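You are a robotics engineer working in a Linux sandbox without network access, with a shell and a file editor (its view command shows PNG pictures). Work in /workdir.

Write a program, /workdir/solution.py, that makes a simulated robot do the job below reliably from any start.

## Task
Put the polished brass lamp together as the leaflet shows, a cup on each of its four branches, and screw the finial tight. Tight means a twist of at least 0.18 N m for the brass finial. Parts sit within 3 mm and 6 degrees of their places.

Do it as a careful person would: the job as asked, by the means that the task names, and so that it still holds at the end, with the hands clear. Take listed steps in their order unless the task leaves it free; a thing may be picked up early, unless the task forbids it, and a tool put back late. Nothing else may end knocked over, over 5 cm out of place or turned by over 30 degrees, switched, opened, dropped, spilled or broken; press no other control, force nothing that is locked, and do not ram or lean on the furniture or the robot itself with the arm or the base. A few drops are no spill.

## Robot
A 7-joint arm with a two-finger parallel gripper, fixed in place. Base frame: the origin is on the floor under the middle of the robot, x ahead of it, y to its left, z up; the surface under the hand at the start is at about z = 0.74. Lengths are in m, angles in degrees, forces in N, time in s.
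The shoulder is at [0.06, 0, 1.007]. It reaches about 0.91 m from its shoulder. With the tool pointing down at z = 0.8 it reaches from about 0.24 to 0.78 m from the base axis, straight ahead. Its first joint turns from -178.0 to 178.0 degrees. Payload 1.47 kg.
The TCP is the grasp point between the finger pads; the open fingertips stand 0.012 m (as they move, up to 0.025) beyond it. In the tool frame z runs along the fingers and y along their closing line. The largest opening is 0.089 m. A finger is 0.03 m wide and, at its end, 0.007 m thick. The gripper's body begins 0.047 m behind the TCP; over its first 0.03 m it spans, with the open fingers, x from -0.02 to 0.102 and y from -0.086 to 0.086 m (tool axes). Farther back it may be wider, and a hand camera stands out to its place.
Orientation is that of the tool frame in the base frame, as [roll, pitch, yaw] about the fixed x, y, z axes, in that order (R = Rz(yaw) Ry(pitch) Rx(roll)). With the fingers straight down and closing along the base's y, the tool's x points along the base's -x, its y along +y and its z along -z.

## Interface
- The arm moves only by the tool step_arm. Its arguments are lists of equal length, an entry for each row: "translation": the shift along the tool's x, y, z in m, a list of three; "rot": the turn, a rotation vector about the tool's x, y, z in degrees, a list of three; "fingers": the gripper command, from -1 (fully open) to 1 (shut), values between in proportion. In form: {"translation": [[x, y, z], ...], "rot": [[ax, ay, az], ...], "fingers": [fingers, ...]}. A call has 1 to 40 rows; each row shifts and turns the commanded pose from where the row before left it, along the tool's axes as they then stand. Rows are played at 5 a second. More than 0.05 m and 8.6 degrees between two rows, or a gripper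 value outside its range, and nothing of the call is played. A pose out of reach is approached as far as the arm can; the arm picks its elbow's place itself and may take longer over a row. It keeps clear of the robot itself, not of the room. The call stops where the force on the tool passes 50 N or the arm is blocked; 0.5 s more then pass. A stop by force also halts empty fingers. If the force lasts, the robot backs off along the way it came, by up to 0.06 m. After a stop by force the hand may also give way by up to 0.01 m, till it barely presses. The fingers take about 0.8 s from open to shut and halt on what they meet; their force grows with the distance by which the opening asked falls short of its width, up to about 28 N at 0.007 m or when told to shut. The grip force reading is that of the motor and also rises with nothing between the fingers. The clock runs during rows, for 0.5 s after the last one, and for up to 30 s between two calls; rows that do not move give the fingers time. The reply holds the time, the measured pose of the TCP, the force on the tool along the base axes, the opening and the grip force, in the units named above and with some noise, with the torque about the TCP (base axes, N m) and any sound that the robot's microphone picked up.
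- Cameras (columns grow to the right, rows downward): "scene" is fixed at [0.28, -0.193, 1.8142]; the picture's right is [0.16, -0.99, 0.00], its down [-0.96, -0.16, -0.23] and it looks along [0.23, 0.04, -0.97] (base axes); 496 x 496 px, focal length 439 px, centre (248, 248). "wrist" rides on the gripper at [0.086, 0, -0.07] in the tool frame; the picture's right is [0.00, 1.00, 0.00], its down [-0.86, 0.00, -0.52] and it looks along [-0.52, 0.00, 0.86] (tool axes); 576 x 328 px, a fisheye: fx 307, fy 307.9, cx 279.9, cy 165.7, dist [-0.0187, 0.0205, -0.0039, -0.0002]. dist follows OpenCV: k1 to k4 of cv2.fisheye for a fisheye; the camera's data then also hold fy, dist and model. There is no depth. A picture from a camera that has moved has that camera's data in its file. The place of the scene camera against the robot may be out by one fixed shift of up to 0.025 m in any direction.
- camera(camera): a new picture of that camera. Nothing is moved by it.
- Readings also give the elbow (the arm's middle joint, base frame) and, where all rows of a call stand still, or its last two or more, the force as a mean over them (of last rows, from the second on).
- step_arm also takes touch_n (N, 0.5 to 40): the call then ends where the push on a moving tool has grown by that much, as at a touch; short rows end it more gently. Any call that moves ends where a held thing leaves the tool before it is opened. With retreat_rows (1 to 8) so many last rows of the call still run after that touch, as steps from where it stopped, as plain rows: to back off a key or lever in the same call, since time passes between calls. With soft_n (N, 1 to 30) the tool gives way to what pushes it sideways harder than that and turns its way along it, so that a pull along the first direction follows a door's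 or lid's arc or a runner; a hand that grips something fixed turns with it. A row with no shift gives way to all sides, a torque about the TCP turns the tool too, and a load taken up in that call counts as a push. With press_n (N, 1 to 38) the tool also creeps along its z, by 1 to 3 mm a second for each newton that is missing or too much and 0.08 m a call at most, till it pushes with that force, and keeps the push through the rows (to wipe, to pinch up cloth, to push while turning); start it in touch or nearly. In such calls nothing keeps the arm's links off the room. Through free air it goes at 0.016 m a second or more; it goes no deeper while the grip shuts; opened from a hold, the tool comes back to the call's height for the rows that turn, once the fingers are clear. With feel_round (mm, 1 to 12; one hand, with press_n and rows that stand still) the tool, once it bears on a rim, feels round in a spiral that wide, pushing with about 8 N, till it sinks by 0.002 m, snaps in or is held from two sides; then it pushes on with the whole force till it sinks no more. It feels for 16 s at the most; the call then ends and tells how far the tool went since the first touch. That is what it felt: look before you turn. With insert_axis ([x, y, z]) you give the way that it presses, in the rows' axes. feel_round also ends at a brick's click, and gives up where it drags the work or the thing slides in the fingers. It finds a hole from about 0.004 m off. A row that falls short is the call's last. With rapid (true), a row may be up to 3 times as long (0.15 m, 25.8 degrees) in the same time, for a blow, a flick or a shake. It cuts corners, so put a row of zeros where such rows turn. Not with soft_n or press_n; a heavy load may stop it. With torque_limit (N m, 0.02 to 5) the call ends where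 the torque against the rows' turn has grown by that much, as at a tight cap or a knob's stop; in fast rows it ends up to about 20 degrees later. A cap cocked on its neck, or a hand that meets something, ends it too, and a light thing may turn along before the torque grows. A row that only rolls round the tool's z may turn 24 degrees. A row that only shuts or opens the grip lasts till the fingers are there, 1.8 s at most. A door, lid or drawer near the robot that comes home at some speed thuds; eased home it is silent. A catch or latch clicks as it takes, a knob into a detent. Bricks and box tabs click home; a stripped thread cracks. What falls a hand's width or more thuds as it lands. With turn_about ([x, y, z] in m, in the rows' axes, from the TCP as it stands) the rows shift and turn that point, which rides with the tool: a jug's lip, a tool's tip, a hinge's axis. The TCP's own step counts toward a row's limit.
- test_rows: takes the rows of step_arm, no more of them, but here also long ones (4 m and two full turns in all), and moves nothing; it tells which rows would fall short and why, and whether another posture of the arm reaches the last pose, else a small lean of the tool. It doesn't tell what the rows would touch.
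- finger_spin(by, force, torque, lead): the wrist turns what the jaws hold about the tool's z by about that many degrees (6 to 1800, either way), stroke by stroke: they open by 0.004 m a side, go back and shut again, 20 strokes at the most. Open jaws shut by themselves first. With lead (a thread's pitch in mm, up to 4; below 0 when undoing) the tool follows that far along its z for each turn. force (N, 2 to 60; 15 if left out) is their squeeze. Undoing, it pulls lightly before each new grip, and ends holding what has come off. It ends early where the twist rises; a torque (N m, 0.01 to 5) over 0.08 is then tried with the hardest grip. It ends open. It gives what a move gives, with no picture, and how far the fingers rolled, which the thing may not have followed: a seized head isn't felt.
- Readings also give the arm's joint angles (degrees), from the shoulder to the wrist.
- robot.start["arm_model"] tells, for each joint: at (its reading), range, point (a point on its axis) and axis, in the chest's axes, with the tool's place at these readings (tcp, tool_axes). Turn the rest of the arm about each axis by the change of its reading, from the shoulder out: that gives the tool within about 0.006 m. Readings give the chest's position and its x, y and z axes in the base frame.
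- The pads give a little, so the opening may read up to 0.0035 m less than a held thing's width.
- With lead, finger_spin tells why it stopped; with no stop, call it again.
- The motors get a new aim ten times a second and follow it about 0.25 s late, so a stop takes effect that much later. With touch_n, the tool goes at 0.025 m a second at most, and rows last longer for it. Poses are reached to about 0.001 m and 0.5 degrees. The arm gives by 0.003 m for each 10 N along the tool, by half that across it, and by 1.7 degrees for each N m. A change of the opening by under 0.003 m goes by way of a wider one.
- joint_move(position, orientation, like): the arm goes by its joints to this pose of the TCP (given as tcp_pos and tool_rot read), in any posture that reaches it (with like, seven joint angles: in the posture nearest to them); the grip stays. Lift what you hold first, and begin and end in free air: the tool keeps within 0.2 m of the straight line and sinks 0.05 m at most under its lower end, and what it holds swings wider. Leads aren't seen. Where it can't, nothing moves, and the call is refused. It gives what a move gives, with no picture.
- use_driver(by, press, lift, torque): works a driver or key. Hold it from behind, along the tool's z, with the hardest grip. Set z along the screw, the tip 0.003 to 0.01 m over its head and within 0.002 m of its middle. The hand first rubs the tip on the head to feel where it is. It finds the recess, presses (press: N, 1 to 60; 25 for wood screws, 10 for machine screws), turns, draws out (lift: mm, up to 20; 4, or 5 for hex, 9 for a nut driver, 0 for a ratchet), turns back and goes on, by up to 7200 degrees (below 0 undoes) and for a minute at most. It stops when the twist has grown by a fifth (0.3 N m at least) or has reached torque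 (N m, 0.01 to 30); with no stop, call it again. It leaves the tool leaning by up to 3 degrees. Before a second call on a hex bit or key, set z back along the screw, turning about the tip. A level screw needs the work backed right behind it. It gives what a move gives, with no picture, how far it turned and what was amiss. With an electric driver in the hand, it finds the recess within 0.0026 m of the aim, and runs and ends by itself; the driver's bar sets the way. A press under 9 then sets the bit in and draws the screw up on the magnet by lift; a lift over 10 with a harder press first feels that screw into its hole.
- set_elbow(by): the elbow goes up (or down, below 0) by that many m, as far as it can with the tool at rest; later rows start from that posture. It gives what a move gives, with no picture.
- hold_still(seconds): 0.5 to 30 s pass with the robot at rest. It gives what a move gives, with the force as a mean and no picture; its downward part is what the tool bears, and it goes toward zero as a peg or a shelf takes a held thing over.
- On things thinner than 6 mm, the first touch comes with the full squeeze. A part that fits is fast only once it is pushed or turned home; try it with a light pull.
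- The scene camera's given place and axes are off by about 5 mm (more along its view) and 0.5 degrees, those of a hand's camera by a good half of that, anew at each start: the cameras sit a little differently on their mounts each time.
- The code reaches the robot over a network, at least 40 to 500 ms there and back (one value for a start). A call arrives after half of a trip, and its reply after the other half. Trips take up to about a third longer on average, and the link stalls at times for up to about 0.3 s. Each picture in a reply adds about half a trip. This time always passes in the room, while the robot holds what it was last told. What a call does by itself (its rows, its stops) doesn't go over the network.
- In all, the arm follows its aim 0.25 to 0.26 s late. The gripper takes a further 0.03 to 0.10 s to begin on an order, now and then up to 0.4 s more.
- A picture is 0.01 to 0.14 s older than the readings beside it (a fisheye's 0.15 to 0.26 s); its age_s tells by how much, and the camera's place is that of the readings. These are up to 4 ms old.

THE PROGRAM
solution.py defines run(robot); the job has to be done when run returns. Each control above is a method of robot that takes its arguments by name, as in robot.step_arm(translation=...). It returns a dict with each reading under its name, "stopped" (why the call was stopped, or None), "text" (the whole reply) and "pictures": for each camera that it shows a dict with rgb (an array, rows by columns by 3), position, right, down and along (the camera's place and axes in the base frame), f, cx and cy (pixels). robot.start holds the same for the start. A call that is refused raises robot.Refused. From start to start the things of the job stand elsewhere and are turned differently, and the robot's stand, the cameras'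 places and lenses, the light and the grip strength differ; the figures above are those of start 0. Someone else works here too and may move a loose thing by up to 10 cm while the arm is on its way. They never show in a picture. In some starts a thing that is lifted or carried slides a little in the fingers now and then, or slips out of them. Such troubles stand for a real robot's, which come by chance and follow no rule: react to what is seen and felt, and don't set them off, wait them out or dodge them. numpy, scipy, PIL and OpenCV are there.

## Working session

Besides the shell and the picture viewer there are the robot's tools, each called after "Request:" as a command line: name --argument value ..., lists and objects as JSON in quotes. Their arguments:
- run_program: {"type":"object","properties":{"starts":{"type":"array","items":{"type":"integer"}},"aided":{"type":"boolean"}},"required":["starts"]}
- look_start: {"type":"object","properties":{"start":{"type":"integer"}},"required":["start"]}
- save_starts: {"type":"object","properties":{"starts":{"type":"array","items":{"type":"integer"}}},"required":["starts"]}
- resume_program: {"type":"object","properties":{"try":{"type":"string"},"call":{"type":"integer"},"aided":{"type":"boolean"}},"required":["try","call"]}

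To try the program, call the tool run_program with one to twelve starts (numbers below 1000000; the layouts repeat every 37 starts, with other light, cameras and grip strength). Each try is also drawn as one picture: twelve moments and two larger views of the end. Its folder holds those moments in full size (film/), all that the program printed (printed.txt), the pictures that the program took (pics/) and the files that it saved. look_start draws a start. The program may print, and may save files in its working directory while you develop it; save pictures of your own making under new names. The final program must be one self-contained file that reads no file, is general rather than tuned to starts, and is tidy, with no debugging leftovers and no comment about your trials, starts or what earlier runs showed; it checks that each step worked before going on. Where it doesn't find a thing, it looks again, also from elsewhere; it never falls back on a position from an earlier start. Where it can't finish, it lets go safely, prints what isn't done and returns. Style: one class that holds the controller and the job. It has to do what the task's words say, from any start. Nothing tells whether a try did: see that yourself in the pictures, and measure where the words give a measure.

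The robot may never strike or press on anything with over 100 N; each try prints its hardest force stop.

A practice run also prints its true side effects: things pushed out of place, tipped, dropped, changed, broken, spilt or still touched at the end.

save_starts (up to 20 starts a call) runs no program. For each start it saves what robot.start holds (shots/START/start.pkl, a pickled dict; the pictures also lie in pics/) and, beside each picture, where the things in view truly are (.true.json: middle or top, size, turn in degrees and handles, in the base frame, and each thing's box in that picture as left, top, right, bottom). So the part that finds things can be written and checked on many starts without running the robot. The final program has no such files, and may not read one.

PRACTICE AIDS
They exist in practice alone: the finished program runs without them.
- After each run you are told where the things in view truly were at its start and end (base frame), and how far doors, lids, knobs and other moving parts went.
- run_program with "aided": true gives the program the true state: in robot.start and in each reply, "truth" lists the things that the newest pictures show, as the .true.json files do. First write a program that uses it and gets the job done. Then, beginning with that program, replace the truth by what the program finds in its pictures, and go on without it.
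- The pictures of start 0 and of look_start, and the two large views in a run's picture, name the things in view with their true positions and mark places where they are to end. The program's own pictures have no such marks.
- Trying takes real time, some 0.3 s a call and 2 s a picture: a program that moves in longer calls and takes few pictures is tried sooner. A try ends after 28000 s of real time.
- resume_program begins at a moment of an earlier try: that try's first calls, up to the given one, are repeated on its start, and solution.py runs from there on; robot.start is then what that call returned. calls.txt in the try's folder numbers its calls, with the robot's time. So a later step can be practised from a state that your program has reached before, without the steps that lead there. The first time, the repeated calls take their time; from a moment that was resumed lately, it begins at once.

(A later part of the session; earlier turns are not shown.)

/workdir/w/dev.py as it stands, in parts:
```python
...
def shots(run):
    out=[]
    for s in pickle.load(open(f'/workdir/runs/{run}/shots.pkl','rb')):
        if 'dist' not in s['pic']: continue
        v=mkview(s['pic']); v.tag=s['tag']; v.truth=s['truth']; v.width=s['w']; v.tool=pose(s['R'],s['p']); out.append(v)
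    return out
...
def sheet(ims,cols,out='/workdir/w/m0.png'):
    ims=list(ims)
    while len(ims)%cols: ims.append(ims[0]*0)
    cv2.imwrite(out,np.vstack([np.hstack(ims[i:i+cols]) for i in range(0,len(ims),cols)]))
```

View /workdir/w/m0.png

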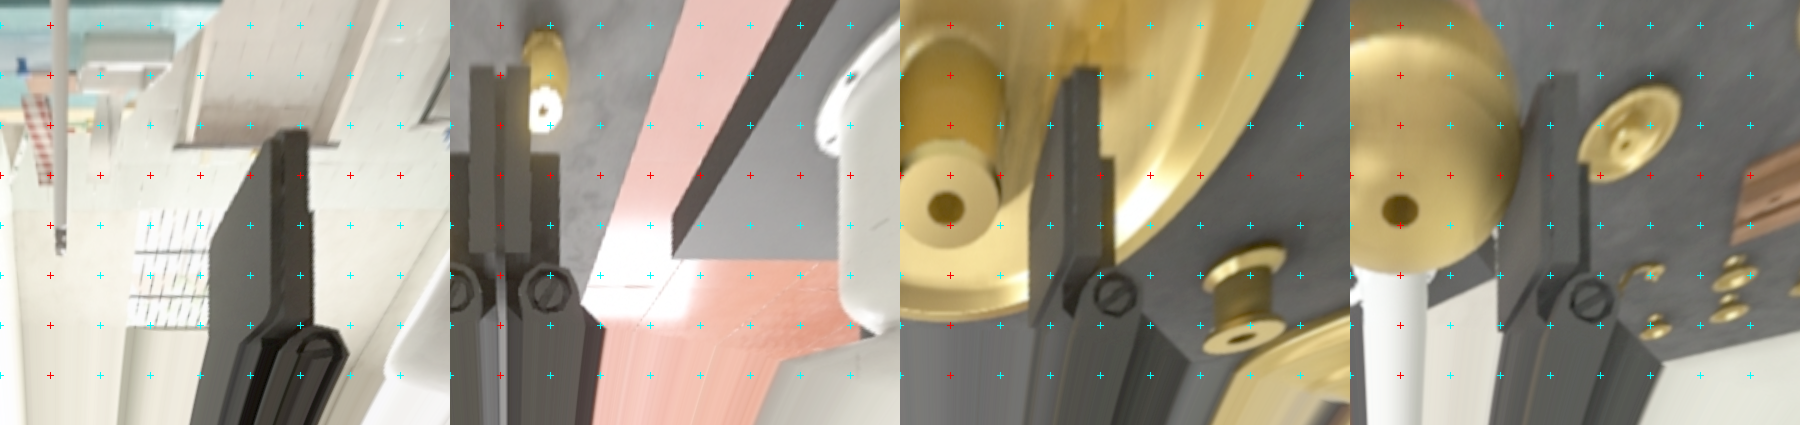

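```bash
cd /workdir; ls; ls w w/src runs; cat w/src/a_geometry.py w/src/b_shapes.py w/src/d_vision.py
```

```text
pics
runs
shots
solution.py
start0
w
runs:
003_start0
004_start0
005_start0
006_start10
007_start0
008_start0
009_start3
010_start19
011_start10
011_start13
011_start2
011_start26
012_start19
013_start19
013_start56
013_start93
014_start19
015_start19
015_start29

w:
a.png
b.png
br0.py
branch.npy
calib.pkl
calib.py
calib2.py
dev.py
fing.py
m0.png
m1.png
models0.py
mont.py
p1.py
p2.py
p3.py
p4.py
prof.json
prof_new.json
rect.py
src
t1.py
t2.py
t3.py
tab.py
tab2.py
xlib.py

w/src:
a_geometry.py
b_shapes.py
d_vision.py
"""Assemble the brass lamp: find the parts with the hand camera, stack them on the rod,
plug in the branches, screw the finial tight and set a cup on each branch.

Poses are 4 x 4 matrices in the base frame, lengths are in m (shape tables: mm), angles in degrees.
"""
import itertools
import time
from types import SimpleNamespace as Record

import cv2
import numpy as np
from scipy import ndimage
from scipy.optimize import linear_sum_assignment
from scipy.spatial import ConvexHull, cKDTree
from scipy.spatial.transform import Rotation

MM = 0.001
X, Y, Z = np.eye(3)


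# ---------------------------------------------------------------- geometry

def norm(v):
    return np.linalg.norm(v, axis=-1)


def unit(v):
    return v / np.maximum(norm(v), 1e-12)[..., None]


def dot(a, b):
    return np.einsum('...i,...i->...', a, b)


def wrap(angle):
    return (angle + 180) % 360 - 180


def heading(v):
    return np.degrees(np.arctan2(v[1], v[0]))


def pose(rotation=np.eye(3), place=(0, 0, 0)):
    T = np.eye(4)
    T[:3, :3], T[:3, 3] = rotation, place
    return T


def shift(by):
    return pose(place=by)


def turn(axis, angle=1.0, about=(0, 0, 0)):
    """Rotation by the vector axis * angle about a point."""
    R = cv2.Rodrigues(np.radians(np.asarray(axis, float) * angle))[0]
    return pose(R, about - R @ about)


def inverse(T):
    return pose(T[:3, :3].T, -T[:3, :3].T @ T[:3, 3])


def apply(T, points):
    return np.asarray(points) @ T[:3, :3].T + T[:3, 3]


def rotation_vector(R):
    return Rotation.from_matrix(R[:3, :3]).as_rotvec(degrees=True)


def apart(A, B):
    """Distance and angle between two poses."""
    cosine = (np.sum(A[:3, :3] * B[:3, :3]) - 1) / 2
    return norm(A[:3, 3] - B[:3, 3]), np.degrees(np.arccos(np.clip(cosine, -1, 1)))


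def lean(T):
    """Angle between a pose's z axis and the vertical."""
    return np.degrees(np.arccos(np.clip(T[2, 2], -1, 1)))


# ---------------------------------------------------------------- shapes

def loft(loops):
    """Closed surface through a row of loops (mm): its triangles, and its edges as
    rows of start, end and the normals of the two faces that meet there."""
    v = np.asarray(loops, float) * MM
    v = np.concatenate([0 * v[:1] + v[0].mean(0), v, 0 * v[:1] + v[-1].mean(0)])
    w = np.roll(v, -1, 1)
    n = unit(np.cross(w[1:] - v[:-1], v[1:] - w[:-1]))
    faces = np.concatenate([np.stack([v[:-1], w[:-1], w[1:]], 2), np.stack([v[:-1], w[1:], v[1:]], 2)])
    edges = np.concatenate([np.stack([v[1:-1], w[1:-1], n[:-1], n[1:]], 2),
                            np.stack([v[:-1], v[1:], n, np.roll(n, 1, 1)], 2)])
    return Record(faces=faces.reshape(-1, 3, 3), edges=edges.reshape(-1, 4, 3))


def lathe(profile, sides=32):
    """Body of revolution about z from (radius, height) pairs."""
    a = np.arange(sides) * 2 * np.pi / sides
    grow = 1 + (np.pi / sides) ** 2 / 3
    return loft([np.c_[r * grow * np.cos(a), r * grow * np.sin(a), z + 0 * a] for r, z in profile])


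def box(x, y, z):
    return loft([[(x[0], y[0], h), (x[1], y[0], h), (x[1], y[1], h), (x[0], y[1], h)] for h in z])


def band(stations, half):
    """Flat bar in the x-z plane from rows of x, z of its upper and x, z of its lower edge."""
    return loft([[(c, -half, d), (c, half, d), (a, half, b), (a, -half, b)] for a, b, c, d in stations])


def placed(mesh, T):
    edges = mesh.edges @ T[:3, :3].T
    edges[:, :2] += T[:3, 3]
    return Record(faces=apply(T, mesh.faces), edges=edges)


def joined(meshes):
    return Record(faces=np.concatenate([m.faces for m in meshes]), edges=np.concatenate([m.edges for m in meshes]))


def cloud(mesh, spacing):
    """Points spread over a mesh's surface."""
    sides = mesh.faces[:, 1:] - mesh.faces[:, :1]
    area = norm(np.cross(sides[:, 0], sides[:, 1])) / 2
    rng = np.random.default_rng(0)
    which = rng.choice(len(area), int(6 * area.sum() / spacing ** 2) + 1, p=area / area.sum())
    uv = rng.random((len(which), 2))
    uv = np.where(uv.sum(1, keepdims=True) > 1, 1 - uv, uv)
    points = np.r_[mesh.edges[:, 0], mesh.faces[which, 0] + np.einsum('nk,nki->ni', uv, sides[which])]
    return points[np.unique(np.round(points / spacing), axis=0, return_index=True)[1]]


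# ---------------------------------------------------------------- vision

def project(view, points):
    """Pixels of base-frame points in a fisheye picture."""
    c = (points - view.camera[:3, 3]) @ view.camera[:3, :3]
    r = np.maximum(np.hypot(c[..., 0], c[..., 1]), 1e-9)
    angle = np.minimum(np.arctan2(r, c[..., 2]), 1.5)
    bent = angle * np.polyval([*view.dist[::-1], 1], angle ** 2)
    return view.centre + view.focal * c[..., :2] * (bent / r)[..., None]


def in_frame(view, pixels, margin=2):
    return ((pixels > margin) & (pixels < np.array(view.colour.shape[1::-1]) - 1 - margin)).all(-1)


def sample(image, pixels):
    """Values of an image at an (n, m, 2) array of pixels."""
    return cv2.remap(image, pixels.astype(np.float32), None, cv2.INTER_LINEAR, borderMode=cv2.BORDER_REPLICATE)


def nearness(faces, eye, points):
    """For each line of sight: the point's distance over that of the first face hit, 0 for no hit."""
    v = faces - eye
    normal = np.cross(v[:, 1] - v[:, 0], v[:, 2] - v[:, 0])
    volume = dot(normal, v[:, 0])
    v, normal, volume = (a[volume < -1e-15] for a in (v, normal, volume))
    corners, rays = unit(v), points - eye
    middle = unit(corners.sum(1))
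    i, j = np.nonzero(middle @ unit(rays).T >= dot(corners, middle[:, None]).min(1, initial=1)[:, None])
    hit = (dot(np.cross(v, np.roll(v, -1, 1))[i], rays[j][:, None]) <= 0).all(1)
    result = np.zeros(len(points))
    np.maximum.at(result, j[hit], (dot(normal[i], rays[j]) / volume[i])[hit])
    return result


def contour(mesh, T, view, others=None, count=200):
    """Points on the edges of a mesh that a view shows, in the mesh's frame, with the edges'
    directions (the body lies to their left) and whether they are on its outline."""
    eye = apply(inverse(T), view.camera[:3, 3])
    a, b, n1, n2 = mesh.edges.transpose(1, 0, 2)
    front1, front2 = dot(eye - a, n1) > 0, dot(eye - a, n2) > 0
    keep = np.flatnonzero((front1 != front2) | (front1 & (dot(n1, n2) < SHARP)))
    keep = keep[dot(np.cross(n1[keep], n2[keep]), (b - a)[keep]) < 0]
    a, along, rim = a[keep], (b - a)[keep], (front1 != front2)[keep]
    across = np.cross(unit(a - eye), along) / norm(a - eye)[:, None]
    ends = np.cumsum(norm(across)) * view.focal[0]
    step = max(2.0, ends[-1] / (2 * count))
    s = np.arange(step / 2, ends[-1], step)
    i = np.searchsorted(ends, s)
    t = 1 - (ends[i] - s) / (norm(across[i]) * view.focal[0])
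    points, rim = a[i] + t[:, None] * along[i], rim[i]
    side = np.sign(dot(across[i], (n1 + n2)[keep][i]))[:, None]
    probes = points + unit(across[i]) * side * rim[:, None] * 0.4 * MM
    near = nearness(mesh.faces, eye, probes)
    seen = (near < 1 + MM / norm(points - eye)) & in_frame(view, project(view, apply(T, points)))
    if others is not None:
        other = nearness(others, view.camera[:3, 3], apply(T, probes))
        seen &= other < 1.01
        near = np.maximum(near, other)
    return Record(points=points[seen], along=(unit(along[i]) * side)[seen], outer=(rim & (near == 0))[seen],
                  share=seen.mean() if len(seen) else 0, step=step, edge=keep[i][seen], t=t[seen], rim=rim[seen])


def contour_pixels(line, T, view):
    """Pixels of a contour and its outward normals in the picture."""
    pixels = project(view, apply(T, line.points))
    tangent = unit(project(view, apply(T, line.points + 0.1 * MM * line.along)) - pixels)
    return pixels, np.c_[-tangent[:, 1], tangent[:, 0]]


def find_edges(view, pixels, normals, outer, reach):
    """Offset along each normal to the likeliest edge in the picture, and how clear that edge is (0 to 1)."""
    s = np.arange(-reach - 1, reach + 1.1, 0.5)
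    spots = pixels[:, None] + normals[:, None] * s[:, None]
    slope = sample(view.slope, spots).reshape(len(pixels), len(s), 2, 4)
    across = np.einsum('nsdc,nd->nsc', slope, normals)
    along = np.einsum('nsdc,nd->nsc', slope, normals[:, ::-1] * [1, -1])
    strength = norm(across[..., :3])
    clear = strength / (strength + view.grain) * strength ** 2 / (strength ** 2 + 3 * norm(along[..., :3]) ** 2 + 1e-9)
    fading = ndimage.maximum_filter1d(np.clip(-across[..., 3] / 0.1, 0, 1), 5, axis=1)
    merit = clear * np.where(outer[:, None], 0.35 + 0.65 * fading, 1) * np.exp(-0.7 * (s / reach) ** 2)
    peak = (strength[:, 1:-1] >= strength[:, :-2]) & (strength[:, 1:-1] > strength[:, 2:])
    rows = np.arange(len(pixels))
    k = np.argmax(merit[:, 1:-1] * peak, 1) + 1
    before, at, after = strength[rows, k - 1], strength[rows, k], strength[rows, k + 1]
    fine = 0.25 * (after - before) / np.maximum(2 * at - before - after, 1e-6)
    return s[k] + np.clip(fine, -0.25, 0.25), clear[rows, k] * peak[rows, k - 1]


def edge_terms(line, T, view, reach):
    """Residuals (px) and weights of a contour, its base-frame points, and each residual's gradient by its point."""
    pixels, normals = contour_pixels(line, T, view)
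    offset, clear = find_edges(view, pixels, normals, line.outer, reach)
    points = apply(T, line.points)
    gradient = dot(project(view, points[:, None] + 0.1 * MM * np.eye(3)) - pixels[:, None], normals[:, None]) / (0.1 * MM)
    weight = clear * np.where(line.outer, 1, 0.6) / (1 + (offset / (0.25 * reach)) ** 2)
    return Record(offset=offset, clear=clear, weight=weight, points=points, gradient=gradient)
```

```bash
cd /workdir; cat w/dev.py w/xlib.py w/calib.py w/calib2.py
```

```text
import pickle,glob,sys,os
for f in ('a_geometry','b_shapes','d_vision'): exec(open(f'/workdir/w/src/{f}.py').read())
np.set_printoptions(precision=4,suppress=True,linewidth=170)
SHARP=0.55
def mkview(pic,gamma=1.0):
    cam=pose(np.array([pic['right'],pic['down'],pic['along']]).T,pic['position'])
    U,_,Vt=np.linalg.svd(cam[:3,:3]); cam[:3,:3]=U@Vt
    rgb=pic['rgb'].astype(np.float32)
    sm=cv2.GaussianBlur(rgb,(0,0),1.0); lum=sm.mean(2)
    m=(lum>25)&(lum<110)&(np.abs(sm[...,0]/sm[...,2].clip(1)-1.1)<0.4); m[215:]=False
    wb=np.median(sm[m],0) if m.sum()>2000 else np.ones(3); wb=wb/wb.mean()
    c=(rgb/wb).astype(np.float32); sm=cv2.GaussianBlur(c,(0,0),0.7)
    br=(sm[...,1]-0.4*sm[...,0]-0.6*sm[...,2])/(sm[...,1]+20)
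    br=np.clip((br-0.04)/0.12,0,1)
    g=255*(sm/255)**gamma
    st=np.dstack([g,br]).astype(np.float32)
    slope=np.dstack([cv2.Scharr(st,-1,1,0,scale=1/32),cv2.Scharr(st,-1,0,1,scale=1/32)])
    return Record(camera=cam,given=cam.copy(),dist=pic['dist'],centre=np.array([pic['cx'],pic['cy']]),focal=np.array([pic['f'],pic['fy']]),colour=c,rgb=pic['rgb'],brass=br,slope=slope,grain=4.0,wb=wb)
def shots(run):
    out=[]
    for s in pickle.load(open(f'/workdir/runs/{run}/shots.pkl','rb')):
        if 'dist' not in s['pic']: continue
        v=mkview(s['pic']); v.tag=s['tag']; v.truth=s['truth']; v.width=s['w']; v.tool=pose(s['R'],s['p']); out.append(v)
    return out
def overlay(view,items,zoom=3,size=(130,110),at=None):
    im=np.ascontiguousarray(view.rgb[...,::-1]); im=(255*(im/255.)**0.8).astype(np.uint8)
    px=[contour_pixels(l,T,view)[0] for l,T in items]
    c=np.concatenate(px); c=(c.min(0)+c.max(0))/2 if at is None else at
    o=c-np.array(size)/2
    M=np.array([[zoom,0,-o[0]*zoom],[0,zoom,-o[1]*zoom]],float)
    im=cv2.warpAffine(im,M,(int(size[0]*zoom),int(size[1]*zoom)),flags=cv2.INTER_CUBIC)
    for (l,T),p in zip(items,px):
        for q,k in zip((p-o)*zoom,l.outer): cv2.circle(im,(int(q[0]*8),int(q[1]*8)),8,(0,255,0) if k else (255,0,255),-1,cv2.LINE_AA,3)
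    return im
def sheet(ims,cols,out='/workdir/w/m0.png'):
    ims=list(ims)
    while len(ims)%cols: ims.append(ims[0]*0)
    cv2.imwrite(out,np.vstack([np.hstack(ims[i:i+cols]) for i in range(0,len(ims),cols)]))
import numpy as np, time, pickle
from scipy.spatial.transform import Rotation as Rot
np.set_printoptions(precision=4,suppress=True,linewidth=160)
def down(yaw=0.0,tilt=0.0):
    """camera looks toward azimuth yaw; tilt>0 swings the fingers toward that azimuth"""
    return (Rot.from_euler('z',yaw,degrees=True)*Rot.from_euler('y',-tilt,degrees=True)).as_matrix()@np.diag([-1.,1,-1])
class X:
    def __init__(s,robot):
        s.r=robot; s.take(robot.start); s.cp,s.cR=s.p.copy(),s.R.copy(); s.f=-1; s.shots=[]
        s.truth=robot.start.get('truth')
    def take(s,r):
        s.last=r; s.p=np.array(r['tcp_pos']); s.R=Rot.from_euler('xyz',r['tool_rot'],degrees=True).as_matrix()
    def rows(s,p,R,v=0.04,w=7):
        rv=Rot.from_matrix(s.cR.T@R).as_rotvec(); d=np.array(p)-s.cp
        n=max(1,int(np.ceil(max(np.linalg.norm(d)/v,np.degrees(np.linalg.norm(rv))/w))))
        T=[];Q=[];Rc=s.cR
        for i in range(n):
            T.append((Rc.T@d/n).tolist()); Q.append(np.degrees(rv/n).tolist()); Rc=Rc@Rot.from_rotvec(rv/n).as_matrix()
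        return T,Q
    def go(s,p,R=None,v=0.04,w=7,say=True,**k):
        R=s.cR if R is None else R
        T,Q=s.rows(p,R,v,w)
        for i in range(0,len(T),40):
            r=s.r.step_arm(translation=T[i:i+40],rot=Q[i:i+40],fingers=[s.f]*len(T[i:i+40]),**k); s.take(r)
            if r['stopped']: break
        s.cp,s.cR=np.array(p,float),R
        e=(s.p-s.cp)*1000; a=np.degrees(Rot.from_matrix(s.R@s.cR.T).as_rotvec())
        extra={k:v for k,v in r.items() if k not in ('text','t','tcp_pos','tool_rot','contact_force','wrist_torque','grip_width','finger_force','joint angles','elbow','chest position','chest axes','truth','pictures',"joints allow a turn about the tool's z of") and v is not None}
        if say: print('go',r['t'],s.cp,'err',e.round(1),a.round(2),'F',r['contact_force'],'w',r['grip_width'],r['joint angles'],extra)
        if r['stopped'] or np.linalg.norm(e)>4 or np.linalg.norm(a)>2: s.cp,s.cR=s.p.copy(),s.R.copy()
        return r
    def grip(s,f,**k):
        s.f=f; r=s.r.step_arm(translation=[[0,0,0]],rot=[[0,0,0]],fingers=[f],**k); s.take(r)
        print('grip',f,r['grip_width'],r['finger_force'],r['contact_force'],r.get('mean force'),s.p,r['stopped']); return r
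    def width(s,w): return s.grip(float(np.clip(1-2*w/0.0886,-1,1)))
    def shot(s,tag='',cam='wrist'):
        r=s.r.camera(camera=cam); pic=r['pictures'][cam]
        s.shots.append(dict(tag=tag,pic=pic,p=s.p.copy(),R=s.R.copy(),truth=r.get('truth'),w=s.last['grip_width'],q=s.last['joint angles']))
        pickle.dump(s.shots,open('shots.pkl','wb')); return r
    def thing(s,name,k=0):
        return [t for t in s.truth if t['name']==name][k]
    def lookpose(s,target,dist,yaw,tilt,off=0):
        R=down(yaw,tilt); a=np.radians(31.07+off)
        al=R@np.array([-np.sin(a),0,np.cos(a)])
        cam=np.array(target)-al*dist
        return cam-R@np.array([0.086,0,-0.07]),R
    def fine(s,p,R=None,n=3,tol=0.0003):
        R=s.cR if R is None else R
        p=np.array(p,float); r=s.go(p,R,say=False)
        for i in range(n):
            e=p-s.p; a=Rot.from_matrix(R@s.R.T)
            print('   fine',(e*1000).round(2),np.degrees(a.as_rotvec()).round(2))
            if np.linalg.norm(e)<tol: break
            r=s.go(s.cp+e,a.as_matrix()@s.cR,say=False)
        return r
    def hold(s,t=1.0):
        r=s.r.hold_still(seconds=t); s.take(r); print('hold',s.p,r['mean force'],r['wrist_torque'],r['grip_width'],r['finger_force'],[l for l in r['text'].split('\n') if 'sound' in l or 'hear' in l]); return r
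    def brief(s,r):
        return {k:v for k,v in r.items() if k not in ('text','joint angles','elbow','chest position','chest axes','truth','pictures',"joints allow a turn about the tool's z of") and v is not None}
    def live(s,name,k=0):
        l=[t for t in s.last['truth'] if t['name']==name]
        return [(t['centre'],t['yaw'],t['tilt']) for t in l]
    def path(s,poses,**k):
        T=[];Q=[];p0,R0=s.cp,s.cR
        for p,R in poses:
            T.append((R0.T@(p-p0)).tolist()); Q.append(np.degrees(Rot.from_matrix(R0.T@R).as_rotvec()).tolist()); p0,R0=p,R
        r=s.r.step_arm(translation=T,rot=Q,fingers=[s.f]*len(T),**k); s.take(r); s.cp,s.cR=p0,R0
        if r['stopped']: s.cp,s.cR=s.p.copy(),s.R.copy()
        return r
def tip(w): return 0.012+0.055*(np.sqrt(1-(0.6448-(0.0886-w)/0.11)**2)-0.7643)
exec(open('/workdir/w/dev.py').read()); exec(open('/workdir/w/models0.py').read())
import json
FS=float(os.environ.get('FS',0.01))
if os.path.exists('w/prof.json'): P.update(json.load(open('w/prof.json')))
P0={k:np.array(v,float) for k,v in P.items()}; P={k:v.copy() for k,v in P0.items()}
SIDES={'foot':64,'large dish':64,'small dish':48}
build=lambda k,p=None: lathe(P[k] if p is None else p,SIDES.get(k,32))
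RUNS=['015_start19','015_start29','004_start0','005_start0','014_start19','009_start3','012_start19']
def fingers(v):
    w=v.width/2/MM; t=12+55*(np.sqrt(1-(0.6448-(0.0886-v.width)/0.11)**2)-0.7643)
    return placed(joined([box((-17,17),(w-1,w+22),(-60,t+2)),box((-17,17),(-w-22,-w+1),(-60,t+2))]),v.tool)
obs=[]; inst={}
for run in RUNS:
    for v in shots(run):
        if run=='012_start19' and not (v.tag.endswith(' pre') or v.tag.endswith(' at')): continue
        v.run=run; tr=list(v.truth or json.load(open('shots/0/pics/000_scene.true.json'))['things'])
        if 'start19' in run and not any(t['name']=='brass finial' for t in tr): tr.append(dict(name='brass finial',centre=[.292,-.306,.77],tilt=0))
        for t in tr:
            k=NAMES.get(t['name'])
            if k in HEIGHT and t['tilt']==0 and abs(t['centre'][2]-0.74-HEIGHT[k]/2e3)<0.002:
                c=np.array([*t['centre'][:2],0.74]); d=norm(c-v.camera[:3,3])
                if d<(0.33 if k in('foot','large dish') else 0.24) and in_frame(v,project(v,c+Z*0.01),-20):
                    key=(run,k,*t['centre'][:2]); inst.setdefault(key,c.copy()); obs.append((v,key))
print(len(obs),len(inst))
mount={r:np.zeros(7) for r in RUNS}
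def setcam(v): m=mount[v.run]; v.camera=v.given@shift(m[:3])@turn(np.degrees(m[3:6])); v.focal=np.array([307,307.9])*(1+m[6])
def solve(reach,shape,reg=0.5):
    idx={};n=0
    for r in RUNS: idx[r]=n;n+=7
    for k in inst: idx[k]=n;n+=2
    for k in P: idx[k]=n;n+=P[k].size
    H=np.zeros((n,n));g=np.zeros(n); M={k:build(k) for k in P}; D={}
    for k in P:
        D[k]=np.array([(build(k,P[k]+0.01*e.reshape(-1,2)).edges[:,:2]-M[k].edges[:,:2])/0.01 for e in np.eye(P[k].size)])
    res={k:[] for k in P}
    for v,key in obs:
        setcam(v); k=key[1]; T=shift(inst[key]); l=contour(M[k],T,v,fingers(v).faces)
        if len(l.points)<10: continue
        e=edge_terms(l,T,v,reach); R=v.camera[:3,:3]
        Jc=-np.c_[e.gradient@R,np.cross(e.points-v.camera[:3,3],e.gradient)@R]
        px,nn=contour_pixels(l,T,v); Jc=np.c_[Jc,dot(px-v.centre,nn)]
        d=D[k][:,l.edge]; d=d[:,:,0]*(1-l.t)[None,:,None]+d[:,:,1]*l.t[None,:,None]
        Jp=dot(d,e.gradient[None]).T*shape
        J=np.c_[Jc,e.gradient[:,:2],Jp]; ii=np.r_[idx[v.run]+np.arange(7),idx[key]+np.arange(2),idx[k]+np.arange(P[k].size)]
        w=e.weight/0.5**2*0.25
        H[np.ix_(ii,ii)]+=J.T@(J*w[:,None]); g[ii]+=J.T@(w*e.offset)
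        res[k].append(np.abs(e.offset[(e.clear>0.5)]))
    for r in RUNS:
        s=np.array([.003]*3+[.006]*3+[FS]); i=idx[r]+np.arange(7); H[i,i]+=1/s**2; g[i]-=mount[r]/s**2
    for k in inst:
        i=idx[k]+np.arange(2); H[i,i]+=1/.0004**2; g[i]-=(inst[k][:2]-k[2:])/.0004**2
    for k in P:
        s=np.full(P[k].shape,reg); s[(P0[k][:,1]==0)|(P0[k][:,1]==HEIGHT[k]),1]=0.003; s=s.ravel()
        i=idx[k]+np.arange(P[k].size); H[i,i]+=1/s**2; g[i]-=(P[k]-P0[k]).ravel()/s**2
    x=np.linalg.solve(H,g)
    for r in RUNS: mount[r]+=x[idx[r]:idx[r]+7]
    for k in inst: inst[k][:2]+=x[idx[k]:idx[k]+2]
    for k in P: P[k]+=x[idx[k]:idx[k]+P[k].size].reshape(-1,2)
    print(reach,shape,{k:round(float(np.median(np.concatenate(r))),2) for k,r in res.items()})
def show(kinds,per=6):
    ims=[]
    for k in kinds:
        o=[(norm(inst[key]-v.camera[:3,3]),i) for i,(v,key) in enumerate(obs) if key[1]==k]; o.sort()
        o=o[:max(per,int(len(o)*.5))]; o.sort(key=lambda a:unit(obs[a[1]][0].camera[:3,3]-inst[obs[a[1]][1]])[2])
        for j in np.linspace(0,len(o)-1,per).round().astype(int):
            v,key=obs[o[j][1]]; setcam(v); T=shift(inst[key]); l=contour(build(k),T,v,fingers(v).faces)
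            p=contour_pixels(l,T,v)[0]; ext=max(np.ptp(p[:,0])/300,np.ptp(p[:,1])/260)*1.15
            ims.append(cv2.resize(overlay(v,[(l,T)],1/ext,(300*ext,260*ext)),(300,260)))
    sheet(ims,per)
if __name__=='__main__':
    t=time.time()
    if os.path.exists('w/calib.pkl'):
        m,i=pickle.load(open('w/calib.pkl','rb')); mount.update(m); inst.update({k:v for k,v in i.items() if k in inst})
    else:
        for reach in (14,12,8,6,5): solve(reach,0)
    for reach in (5,4,3,3,2,2): solve(reach,1)
    print(time.time()-t)
    for r in RUNS: print(r,mount[r][:3]*1e3,np.degrees(mount[r][3:6]),mount[r][6])
    for k in P: print(repr(k),':',[tuple(x) for x in P[k].round(1).tolist()],',')
    pickle.dump((mount,inst),open('w/calib.pkl','wb')); json.dump({k:v.round(2).tolist() for k,v in P.items()},open('w/prof_new.json','w'))
    show(sys.argv[1].split(','))
exec(open('/workdir/w/calib.py').read().split("obs=[]")[0])
mount,inst0=pickle.load(open('w/calib.pkl','rb'))
ST=[(-2.7,5,7.5,5),(-2.2,9.2,8.7,6),(5.6,16,13.1,9.7),(13.1,20.4,17.2,11.7),(21.9,22,21.9,12.4),(30.6,20.4,26.9,11.6),(37.7,15.1,31,8.6),(42.5,7.9,34.1,3.2),(46.2,2.2,38.7,-4.2),(51.9,-2.4,46.9,-10.7),(58.1,-4.4,56.2,-14),(64.4,-4.6,65.6,-14.5),(70,-3.2,74.4,-12.2),(72.5,-1.7,80.6,-8.6),(72.9,-.7,82.6,-4.2),(73.1,.7,82.6,.7)]
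q0=np.r_[np.ravel(ST),3.0, 26.2,27,7.1, 3.5,-17.5,2.3,-16, -4.7,7.6,4,5.7, 78, 5.5,.3,10.5,4.5,10.5,6,3,6,3,13.5,1,17]
def branch(q):
    st=q[:64].reshape(-1,4); h,kx,kz,kr,pw,pz,cw,cz,b0,b1,bw,bz,dx=q[64:77]; pr=q[77:].reshape(-1,2)
    sq=lambda w,z:[(-w,-w,z),(w,-w,z),(w,w,z),(-w,w,z)]
    return joined([band(st,h),placed(lathe([(kr,-h),(kr,h)],20),shift(np.array([kx,0,kz])*MM)@turn(X,90)),loft([sq(cw,pz),sq(pw,cz),sq(pw,0.5)]),box((b0,b1),(-bw,bw),(0,bz)),placed(lathe(pr,20),shift(X*dx*MM))])
def ring(q):
    return joined([lathe(P['ring'])]+[placed(box((q[0]-q[1],q[0]+q[1]),(-q[1],q[1]),(19,20.05)),turn(Z,a)) for a in (0,90,180,270)])
def setcam(v): m=mount[v.run]; v.camera=v.given@shift(m[:3])@turn(np.degrees(m[3:6])); v.focal=np.array([307,307.9])*(1+m[6])
def run(name,build,q0,RUNS,maxd,init,sig):
    obs=[];inst={}
    for run in RUNS:
        for v in shots(run):
            if run=='012_start19' and not (v.tag.endswith(' pre') or v.tag.endswith(' at')): continue
            v.run=run; setcam(v)
            for t in (v.truth or json.load(open('shots/0/pics/000_scene.true.json'))['things']):
                c=np.array(t['centre'])
                if t['name']==name and norm(c-v.camera[:3,3])<maxd and in_frame(v,project(v,c),10) and init(t) is not None:
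                    key=(run,*t['centre'],t['tilt']); inst.setdefault(key,init(t)); obs.append((v,key))
    ref={k:T.copy() for k,T in inst.items()}; q=q0.copy(); print(len(obs),len(inst))
    for reach,shape in [(8,0),(5,0),(4,0),(4,1),(3,1),(3,1),(2,1),(2,1),(2,1)]:
        idx={k:len(q)+6*i for i,k in enumerate(inst)}; n=len(q)+6*len(inst); H=np.zeros((n,n)); g=np.zeros(n); M=build(q); res=[]
        D=np.array([(build(q+0.01*e).edges[:,:2]-M.edges[:,:2])/0.01 for e in np.eye(len(q))])
        for v,key in obs:
            T=inst[key]; l=contour(M,T,v,fingers(v).faces)
            if len(l.points)<10: continue
            e=edge_terms(l,T,v,reach); d=D[:,l.edge]; d=d[:,:,0]*(1-l.t)[None,:,None]+d[:,:,1]*l.t[None,:,None]
            J=np.c_[dot(d,(e.gradient@T[:3,:3])[None]).T*shape,e.gradient,np.cross(e.points-T[:3,3],e.gradient)]; ii=np.r_[np.arange(len(q)),idx[key]+np.arange(6)]
            w=e.weight; H[np.ix_(ii,ii)]+=J.T@(J*w[:,None]); g[ii]+=J.T@(w*e.offset); res.append(np.abs(e.offset[e.clear>.5]))
        i=np.arange(len(q)); H[i,i]+=1/.5**2; g[i]-=(q-q0)/.5**2
        for k in inst:
            i=idx[k]+np.arange(6); H[i,i]+=1/sig**2; g[i]-=np.r_[inst[k][:3,3]-ref[k][:3,3],np.radians(rotation_vector(inst[k][:3,:3]@ref[k][:3,:3].T))]/sig**2
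        x=np.linalg.solve(H,g); q+=x[:len(q)]
        for k in inst: d=x[idx[k]:idx[k]+6]; inst[k]=shift(d[:3])@turn(np.degrees(d[3:]),1,inst[k][:3,3])@inst[k]
        print(reach,np.median(np.concatenate(res)).round(2),end='; ')
    print()
    for k in inst: print(k,inst[k][:3,3],(inst[k][:3,3]-ref[k][:3,3])*1e3,Rotation.from_matrix(inst[k][:3,:3]).as_euler('xyz',degrees=True).round(1),'low',(placed(build(q),inst[k]).faces[...,2].min()-.74)*1e3)
    obs.sort(key=lambda o:norm(inst[o[1]][:3,3]-o[0].camera[:3,3])); ims=[]
    for v,key in obs[:12]:
        T=inst[key]; l=contour(build(q),T,v,fingers(v).faces); p=contour_pixels(l,T,v)[0]; ext=max(np.ptp(p[:,0])/450,np.ptp(p[:,1])/300)*1.1
        ims.append(cv2.resize(overlay(v,[(l,T)],1/ext,(450*ext,300*ext)),(450,300)))
    return q,ims
def binit(t):
    if t['tilt'] not in (0,4,90): return None
    R=turn(X,-90) if t['tilt']==90 else turn(Y,t['tilt'])
    return shift(t['centre'])@turn(Z,t['yaw'])@R@shift(-np.array([42.3,0,8])*MM)
if __name__=='__main__':
    q,ims=run('lamp branch',branch,q0,['009_start3','005_start0','014_start19','015_start19','015_start29'],0.24,binit,np.array([.001]*3+[.03]*3))
    print([tuple(r) for r in q[:64].reshape(-1,4).round(1).tolist()]); print(q[64:].round(2)); np.save('w/branch.npy',q)
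    q,im2=run('branch ring',ring,np.array([19,4.]),['004_start0','015_start29','012_start19'],0.2,lambda t:shift([*t['centre'][:2],.74])@turn(Z,t['yaw']) if t['centre'][2]<.752 else None,np.array([.001,.001,.0001,.002,.002,.03]))
    print(q); sheet(ims+im2[:4],4)
```

View /workdir/start0/pics/000_scene.png

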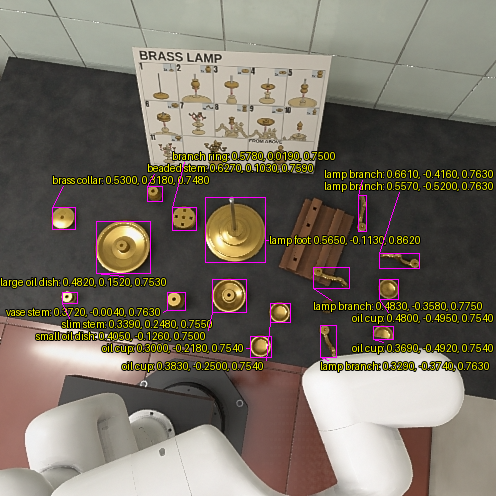

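```bash
cd /workdir; cat w/p3.py | head -60; cat w/p4.py | head -50; cat solution.py | tail -50; python -c "
exec(open('w/dev.py').read())
V=shots('011_start2')
print([v.tag for v in V])
sheet([cv2.resize(np.ascontiguousarray(v.rgb[...,::-1]),(576,328)) for v in V],3)
"
```

```text
def run(robot):
    x=X(robot)
    ax=np.array([0.5345,0.005])
    x.width(0.0886)
    x.go([0.45,-0.05,1.12],down(180),say=False)
    r=robot.joint_move(position=[0.45,-0.05,1.12],orientation=[180,0,0],like=[0,-10,0,105,0,85,0]); x.take(r); x.cp,x.cR=x.p.copy(),x.R.copy()
    def look(tag,target,dist,yaw,tilt,off=0):
        p,R=x.lookpose(target,dist,yaw,tilt,off); x.go(p,R,say=False,touch_n=15) if False else x.go(p,R,say=False); time.sleep(0.4); x.shot(tag); print(tag,x.p,x.last['joint angles'],x.last['stopped'])
    x.go([0.534,-0.10,1.12],down(90),say=False)
    for z,d in [(1.0,0.14),(0.96,0.16),(0.93,0.16),(0.905,0.16),(0.88,0.16),(0.86,0.18),(0.84,0.2),(0.825,0.2)]:
        look('stack',[*ax,z],d,90,59)
    look('stack',[*ax,0.79],0.19,90,50)
    x.go(x.cp+[0,0,0.25],say=False); x.go(x.cp,down(180),say=False)
    x.go([0.40,-0.30,1.0],down(180-40),say=False)
    def side(tag,c,z,yaw,tilts=(20,35,47)):
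        p,R=x.lookpose([*c,z],0.2,yaw,0); x.go([*p[:2],0.98],R,say=False)
        for t in tilts: look(tag,[*c,z],0.14,yaw,t)
        x.go([*x.cp[:2],0.98],say=False)
    side('finial',[0.292,-0.306],0.785,60,(10,30,50))
    side('cup',[0.354,-0.435],0.775,50,(10,30,48))
    side('branch',[0.672,-0.313],0.775,122,(0,25,46))
def run(robot):
    x=X(robot)
    r=robot.joint_move(position=[0.45,0,1.12],orientation=[180,0,0],like=[0,-10,0,105,0,85,0]); x.take(r); x.cp,x.cR=x.p.copy(),x.R.copy()
    T=robot.start['truth']
    foot=np.array([t for t in T if t['name']=='lamp foot'][0]['centre'][:2])
    for name,zt in [('vase stem',.772),('brass collar',.768),('large oil dish',.772),('beaded stem',.772),('branch ring',.77),('slim stem',.77),('small oil dish',.77)]:
        c=np.array([t for t in T if t['name']==name][0]['centre'][:2]); az=np.degrees(np.arctan2(c[1],c[0]-.06))
        d=0.16 if 'large' in name else 0.12
        best=None
        for rel in (-130,-110,-90,-70,70,90,110,130):
            yaw=az+180+rel; u=np.array([np.cos(np.radians(yaw)),np.sin(np.radians(yaw))])
            cl=min(np.linalg.norm(np.array(t['centre'][:2])-(c-u*k))-t['size'][0]/2 for t in T if t['name']!=name for k in (d-.03,d,d+.03))
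            rod=min(np.linalg.norm(foot-(c-u*k)) for k in np.arange(-.03,.33,.02))
            wr=np.linalg.norm(c-u*0.17-[.06,0])
            s=min(cl,.08)+min(rod-.12,0)*5-max(wr-.55,0)*3
            if best is None or s>best[0]: best=(s,yaw,cl,rod,wr)
        print(name,np.round(best,3))
        if best[0]<0.04: continue
        yaw=best[1]
        p,R=x.lookpose([*c,zt],d,yaw,0)
        x.go([*x.cp[:2],1.08],down(az+180),say=False); x.go([*p[:2],1.08],R,say=False); x.go([*p[:2],0.87],say=False)
        for t in (-15,15,35,48):
            p,R=x.lookpose([*c,zt-(0.012 if t<40 else 0)],d+(0.02 if t<0 else 0),yaw,t); r=x.go(p,R,say=False,touch_n=10); time.sleep(0.4); x.hold(0.5); x.shot(name)
            if r['stopped']: print('touch',name,t); break
        x.go(x.cp+[0,0,0.06],say=False); x.go(x.cp,down(yaw),say=False); x.go([*x.cp[:2],1.08],say=False); x.go(x.cp,down(az+180),say=False)
        return cam-R@np.array([0.086,0,-0.07]),R
    def fine(s,p,R=None,n=3,tol=0.0003):
        R=s.cR if R is None else R
        p=np.array(p,float); r=s.go(p,R,say=False)
        for i in range(n):
            e=p-s.p; a=Rot.from_matrix(R@s.R.T)
            print('   fine',(e*1000).round(2),np.degrees(a.as_rotvec()).round(2))
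            if np.linalg.norm(e)<tol: break
            r=s.go(s.cp+e,a.as_matrix()@s.cR,say=False)
        return r
    def hold(s,t=1.0):
        r=s.r.hold_still(seconds=t); s.take(r); print('hold',s.p,r['mean force'],r['wrist_torque'],r['grip_width'],r['finger_force'],[l for l in r['text'].split('\n') if 'sound' in l or 'hear' in l]); return r
    def brief(s,r):
        return {k:v for k,v in r.items() if k not in ('text','joint angles','elbow','chest position','chest axes','truth','pictures',"joints allow a turn about the tool's z of") and v is not None}
    def live(s,name,k=0):
        l=[t for t in s.last['truth'] if t['name']==name]
        return [(t['centre'],t['yaw'],t['tilt']) for t in l]
    def path(s,poses,**k):
        T=[];Q=[];p0,R0=s.cp,s.cR
        for p,R in poses:
            T.append((R0.T@(p-p0)).tolist()); Q.append(np.degrees(Rot.from_matrix(R0.T@R).as_rotvec()).tolist()); p0,R0=p,R
        r=s.r.step_arm(translation=T,rot=Q,fingers=[s.f]*len(T),**k); s.take(r); s.cp,s.cR=p0,R0
        if r['stopped']: s.cp,s.cR=s.p.copy(),s.R.copy()
        return r
def tip(w): return 0.012+0.055*(np.sqrt(1-(0.6448-(0.0886-w)/0.11)**2)-0.7643)
def run(robot):
    x=X(robot)
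    r=robot.joint_move(position=[0.45,0,1.12],orientation=[180,0,0],like=[0,-10,0,105,0,85,0]); x.take(r); x.cp,x.cR=x.p.copy(),x.R.copy()
    T=robot.start['truth']
    foot=np.array([t for t in T if t['name']=='lamp foot'][0]['centre'][:2])
    for name,zt in [('vase stem',.772),('brass collar',.768),('large oil dish',.772),('beaded stem',.772),('branch ring',.77),('slim stem',.77),('small oil dish',.77)]:
        c=np.array([t for t in T if t['name']==name][0]['centre'][:2]); az=np.degrees(np.arctan2(c[1],c[0]-.06))
        d=0.16 if 'large' in name else 0.12
        best=None
        for rel in (-130,-110,-90,-70,70,90,110,130):
            yaw=az+180+rel; u=np.array([np.cos(np.radians(yaw)),np.sin(np.radians(yaw))])
            cl=min(np.linalg.norm(np.array(t['centre'][:2])-(c-u*k))-t['size'][0]/2 for t in T if t['name']!=name for k in (d-.03,d,d+.03))
            rod=min(np.linalg.norm(foot-(c-u*k)) for k in np.arange(-.03,.33,.02))
            wr=np.linalg.norm(c-u*0.17-[.06,0])
            s=min(cl,.08)+min(rod-.12,0)*5-max(wr-.55,0)*3
            if best is None or s>best[0]: best=(s,yaw,cl,rod,wr)
        print(name,np.round(best,3))
        if best[0]<0.04: continue
        yaw=best[1]
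        p,R=x.lookpose([*c,zt],d,yaw,0)
        x.go([*x.cp[:2],1.08],down(az+180),say=False); x.go([*p[:2],1.08],R,say=False); x.go([*p[:2],0.87],say=False)
        for t in (-15,15,35,48):
            p,R=x.lookpose([*c,zt-(0.012 if t<40 else 0)],d+(0.02 if t<0 else 0),yaw,t); r=x.go(p,R,say=False,touch_n=10); time.sleep(0.4); x.hold(0.5); x.shot(name)
            if r['stopped']: print('touch',name,t); break
        x.go(x.cp+[0,0,0.06],say=False); x.go(x.cp,down(yaw),say=False); x.go([*x.cp[:2],1.08],say=False); x.go(x.cp,down(az+180),say=False)
['in', 'in', 'in', 'in', 'in', 'in', 'out', 'out', 'out', 'out', 'out', 'out']
```

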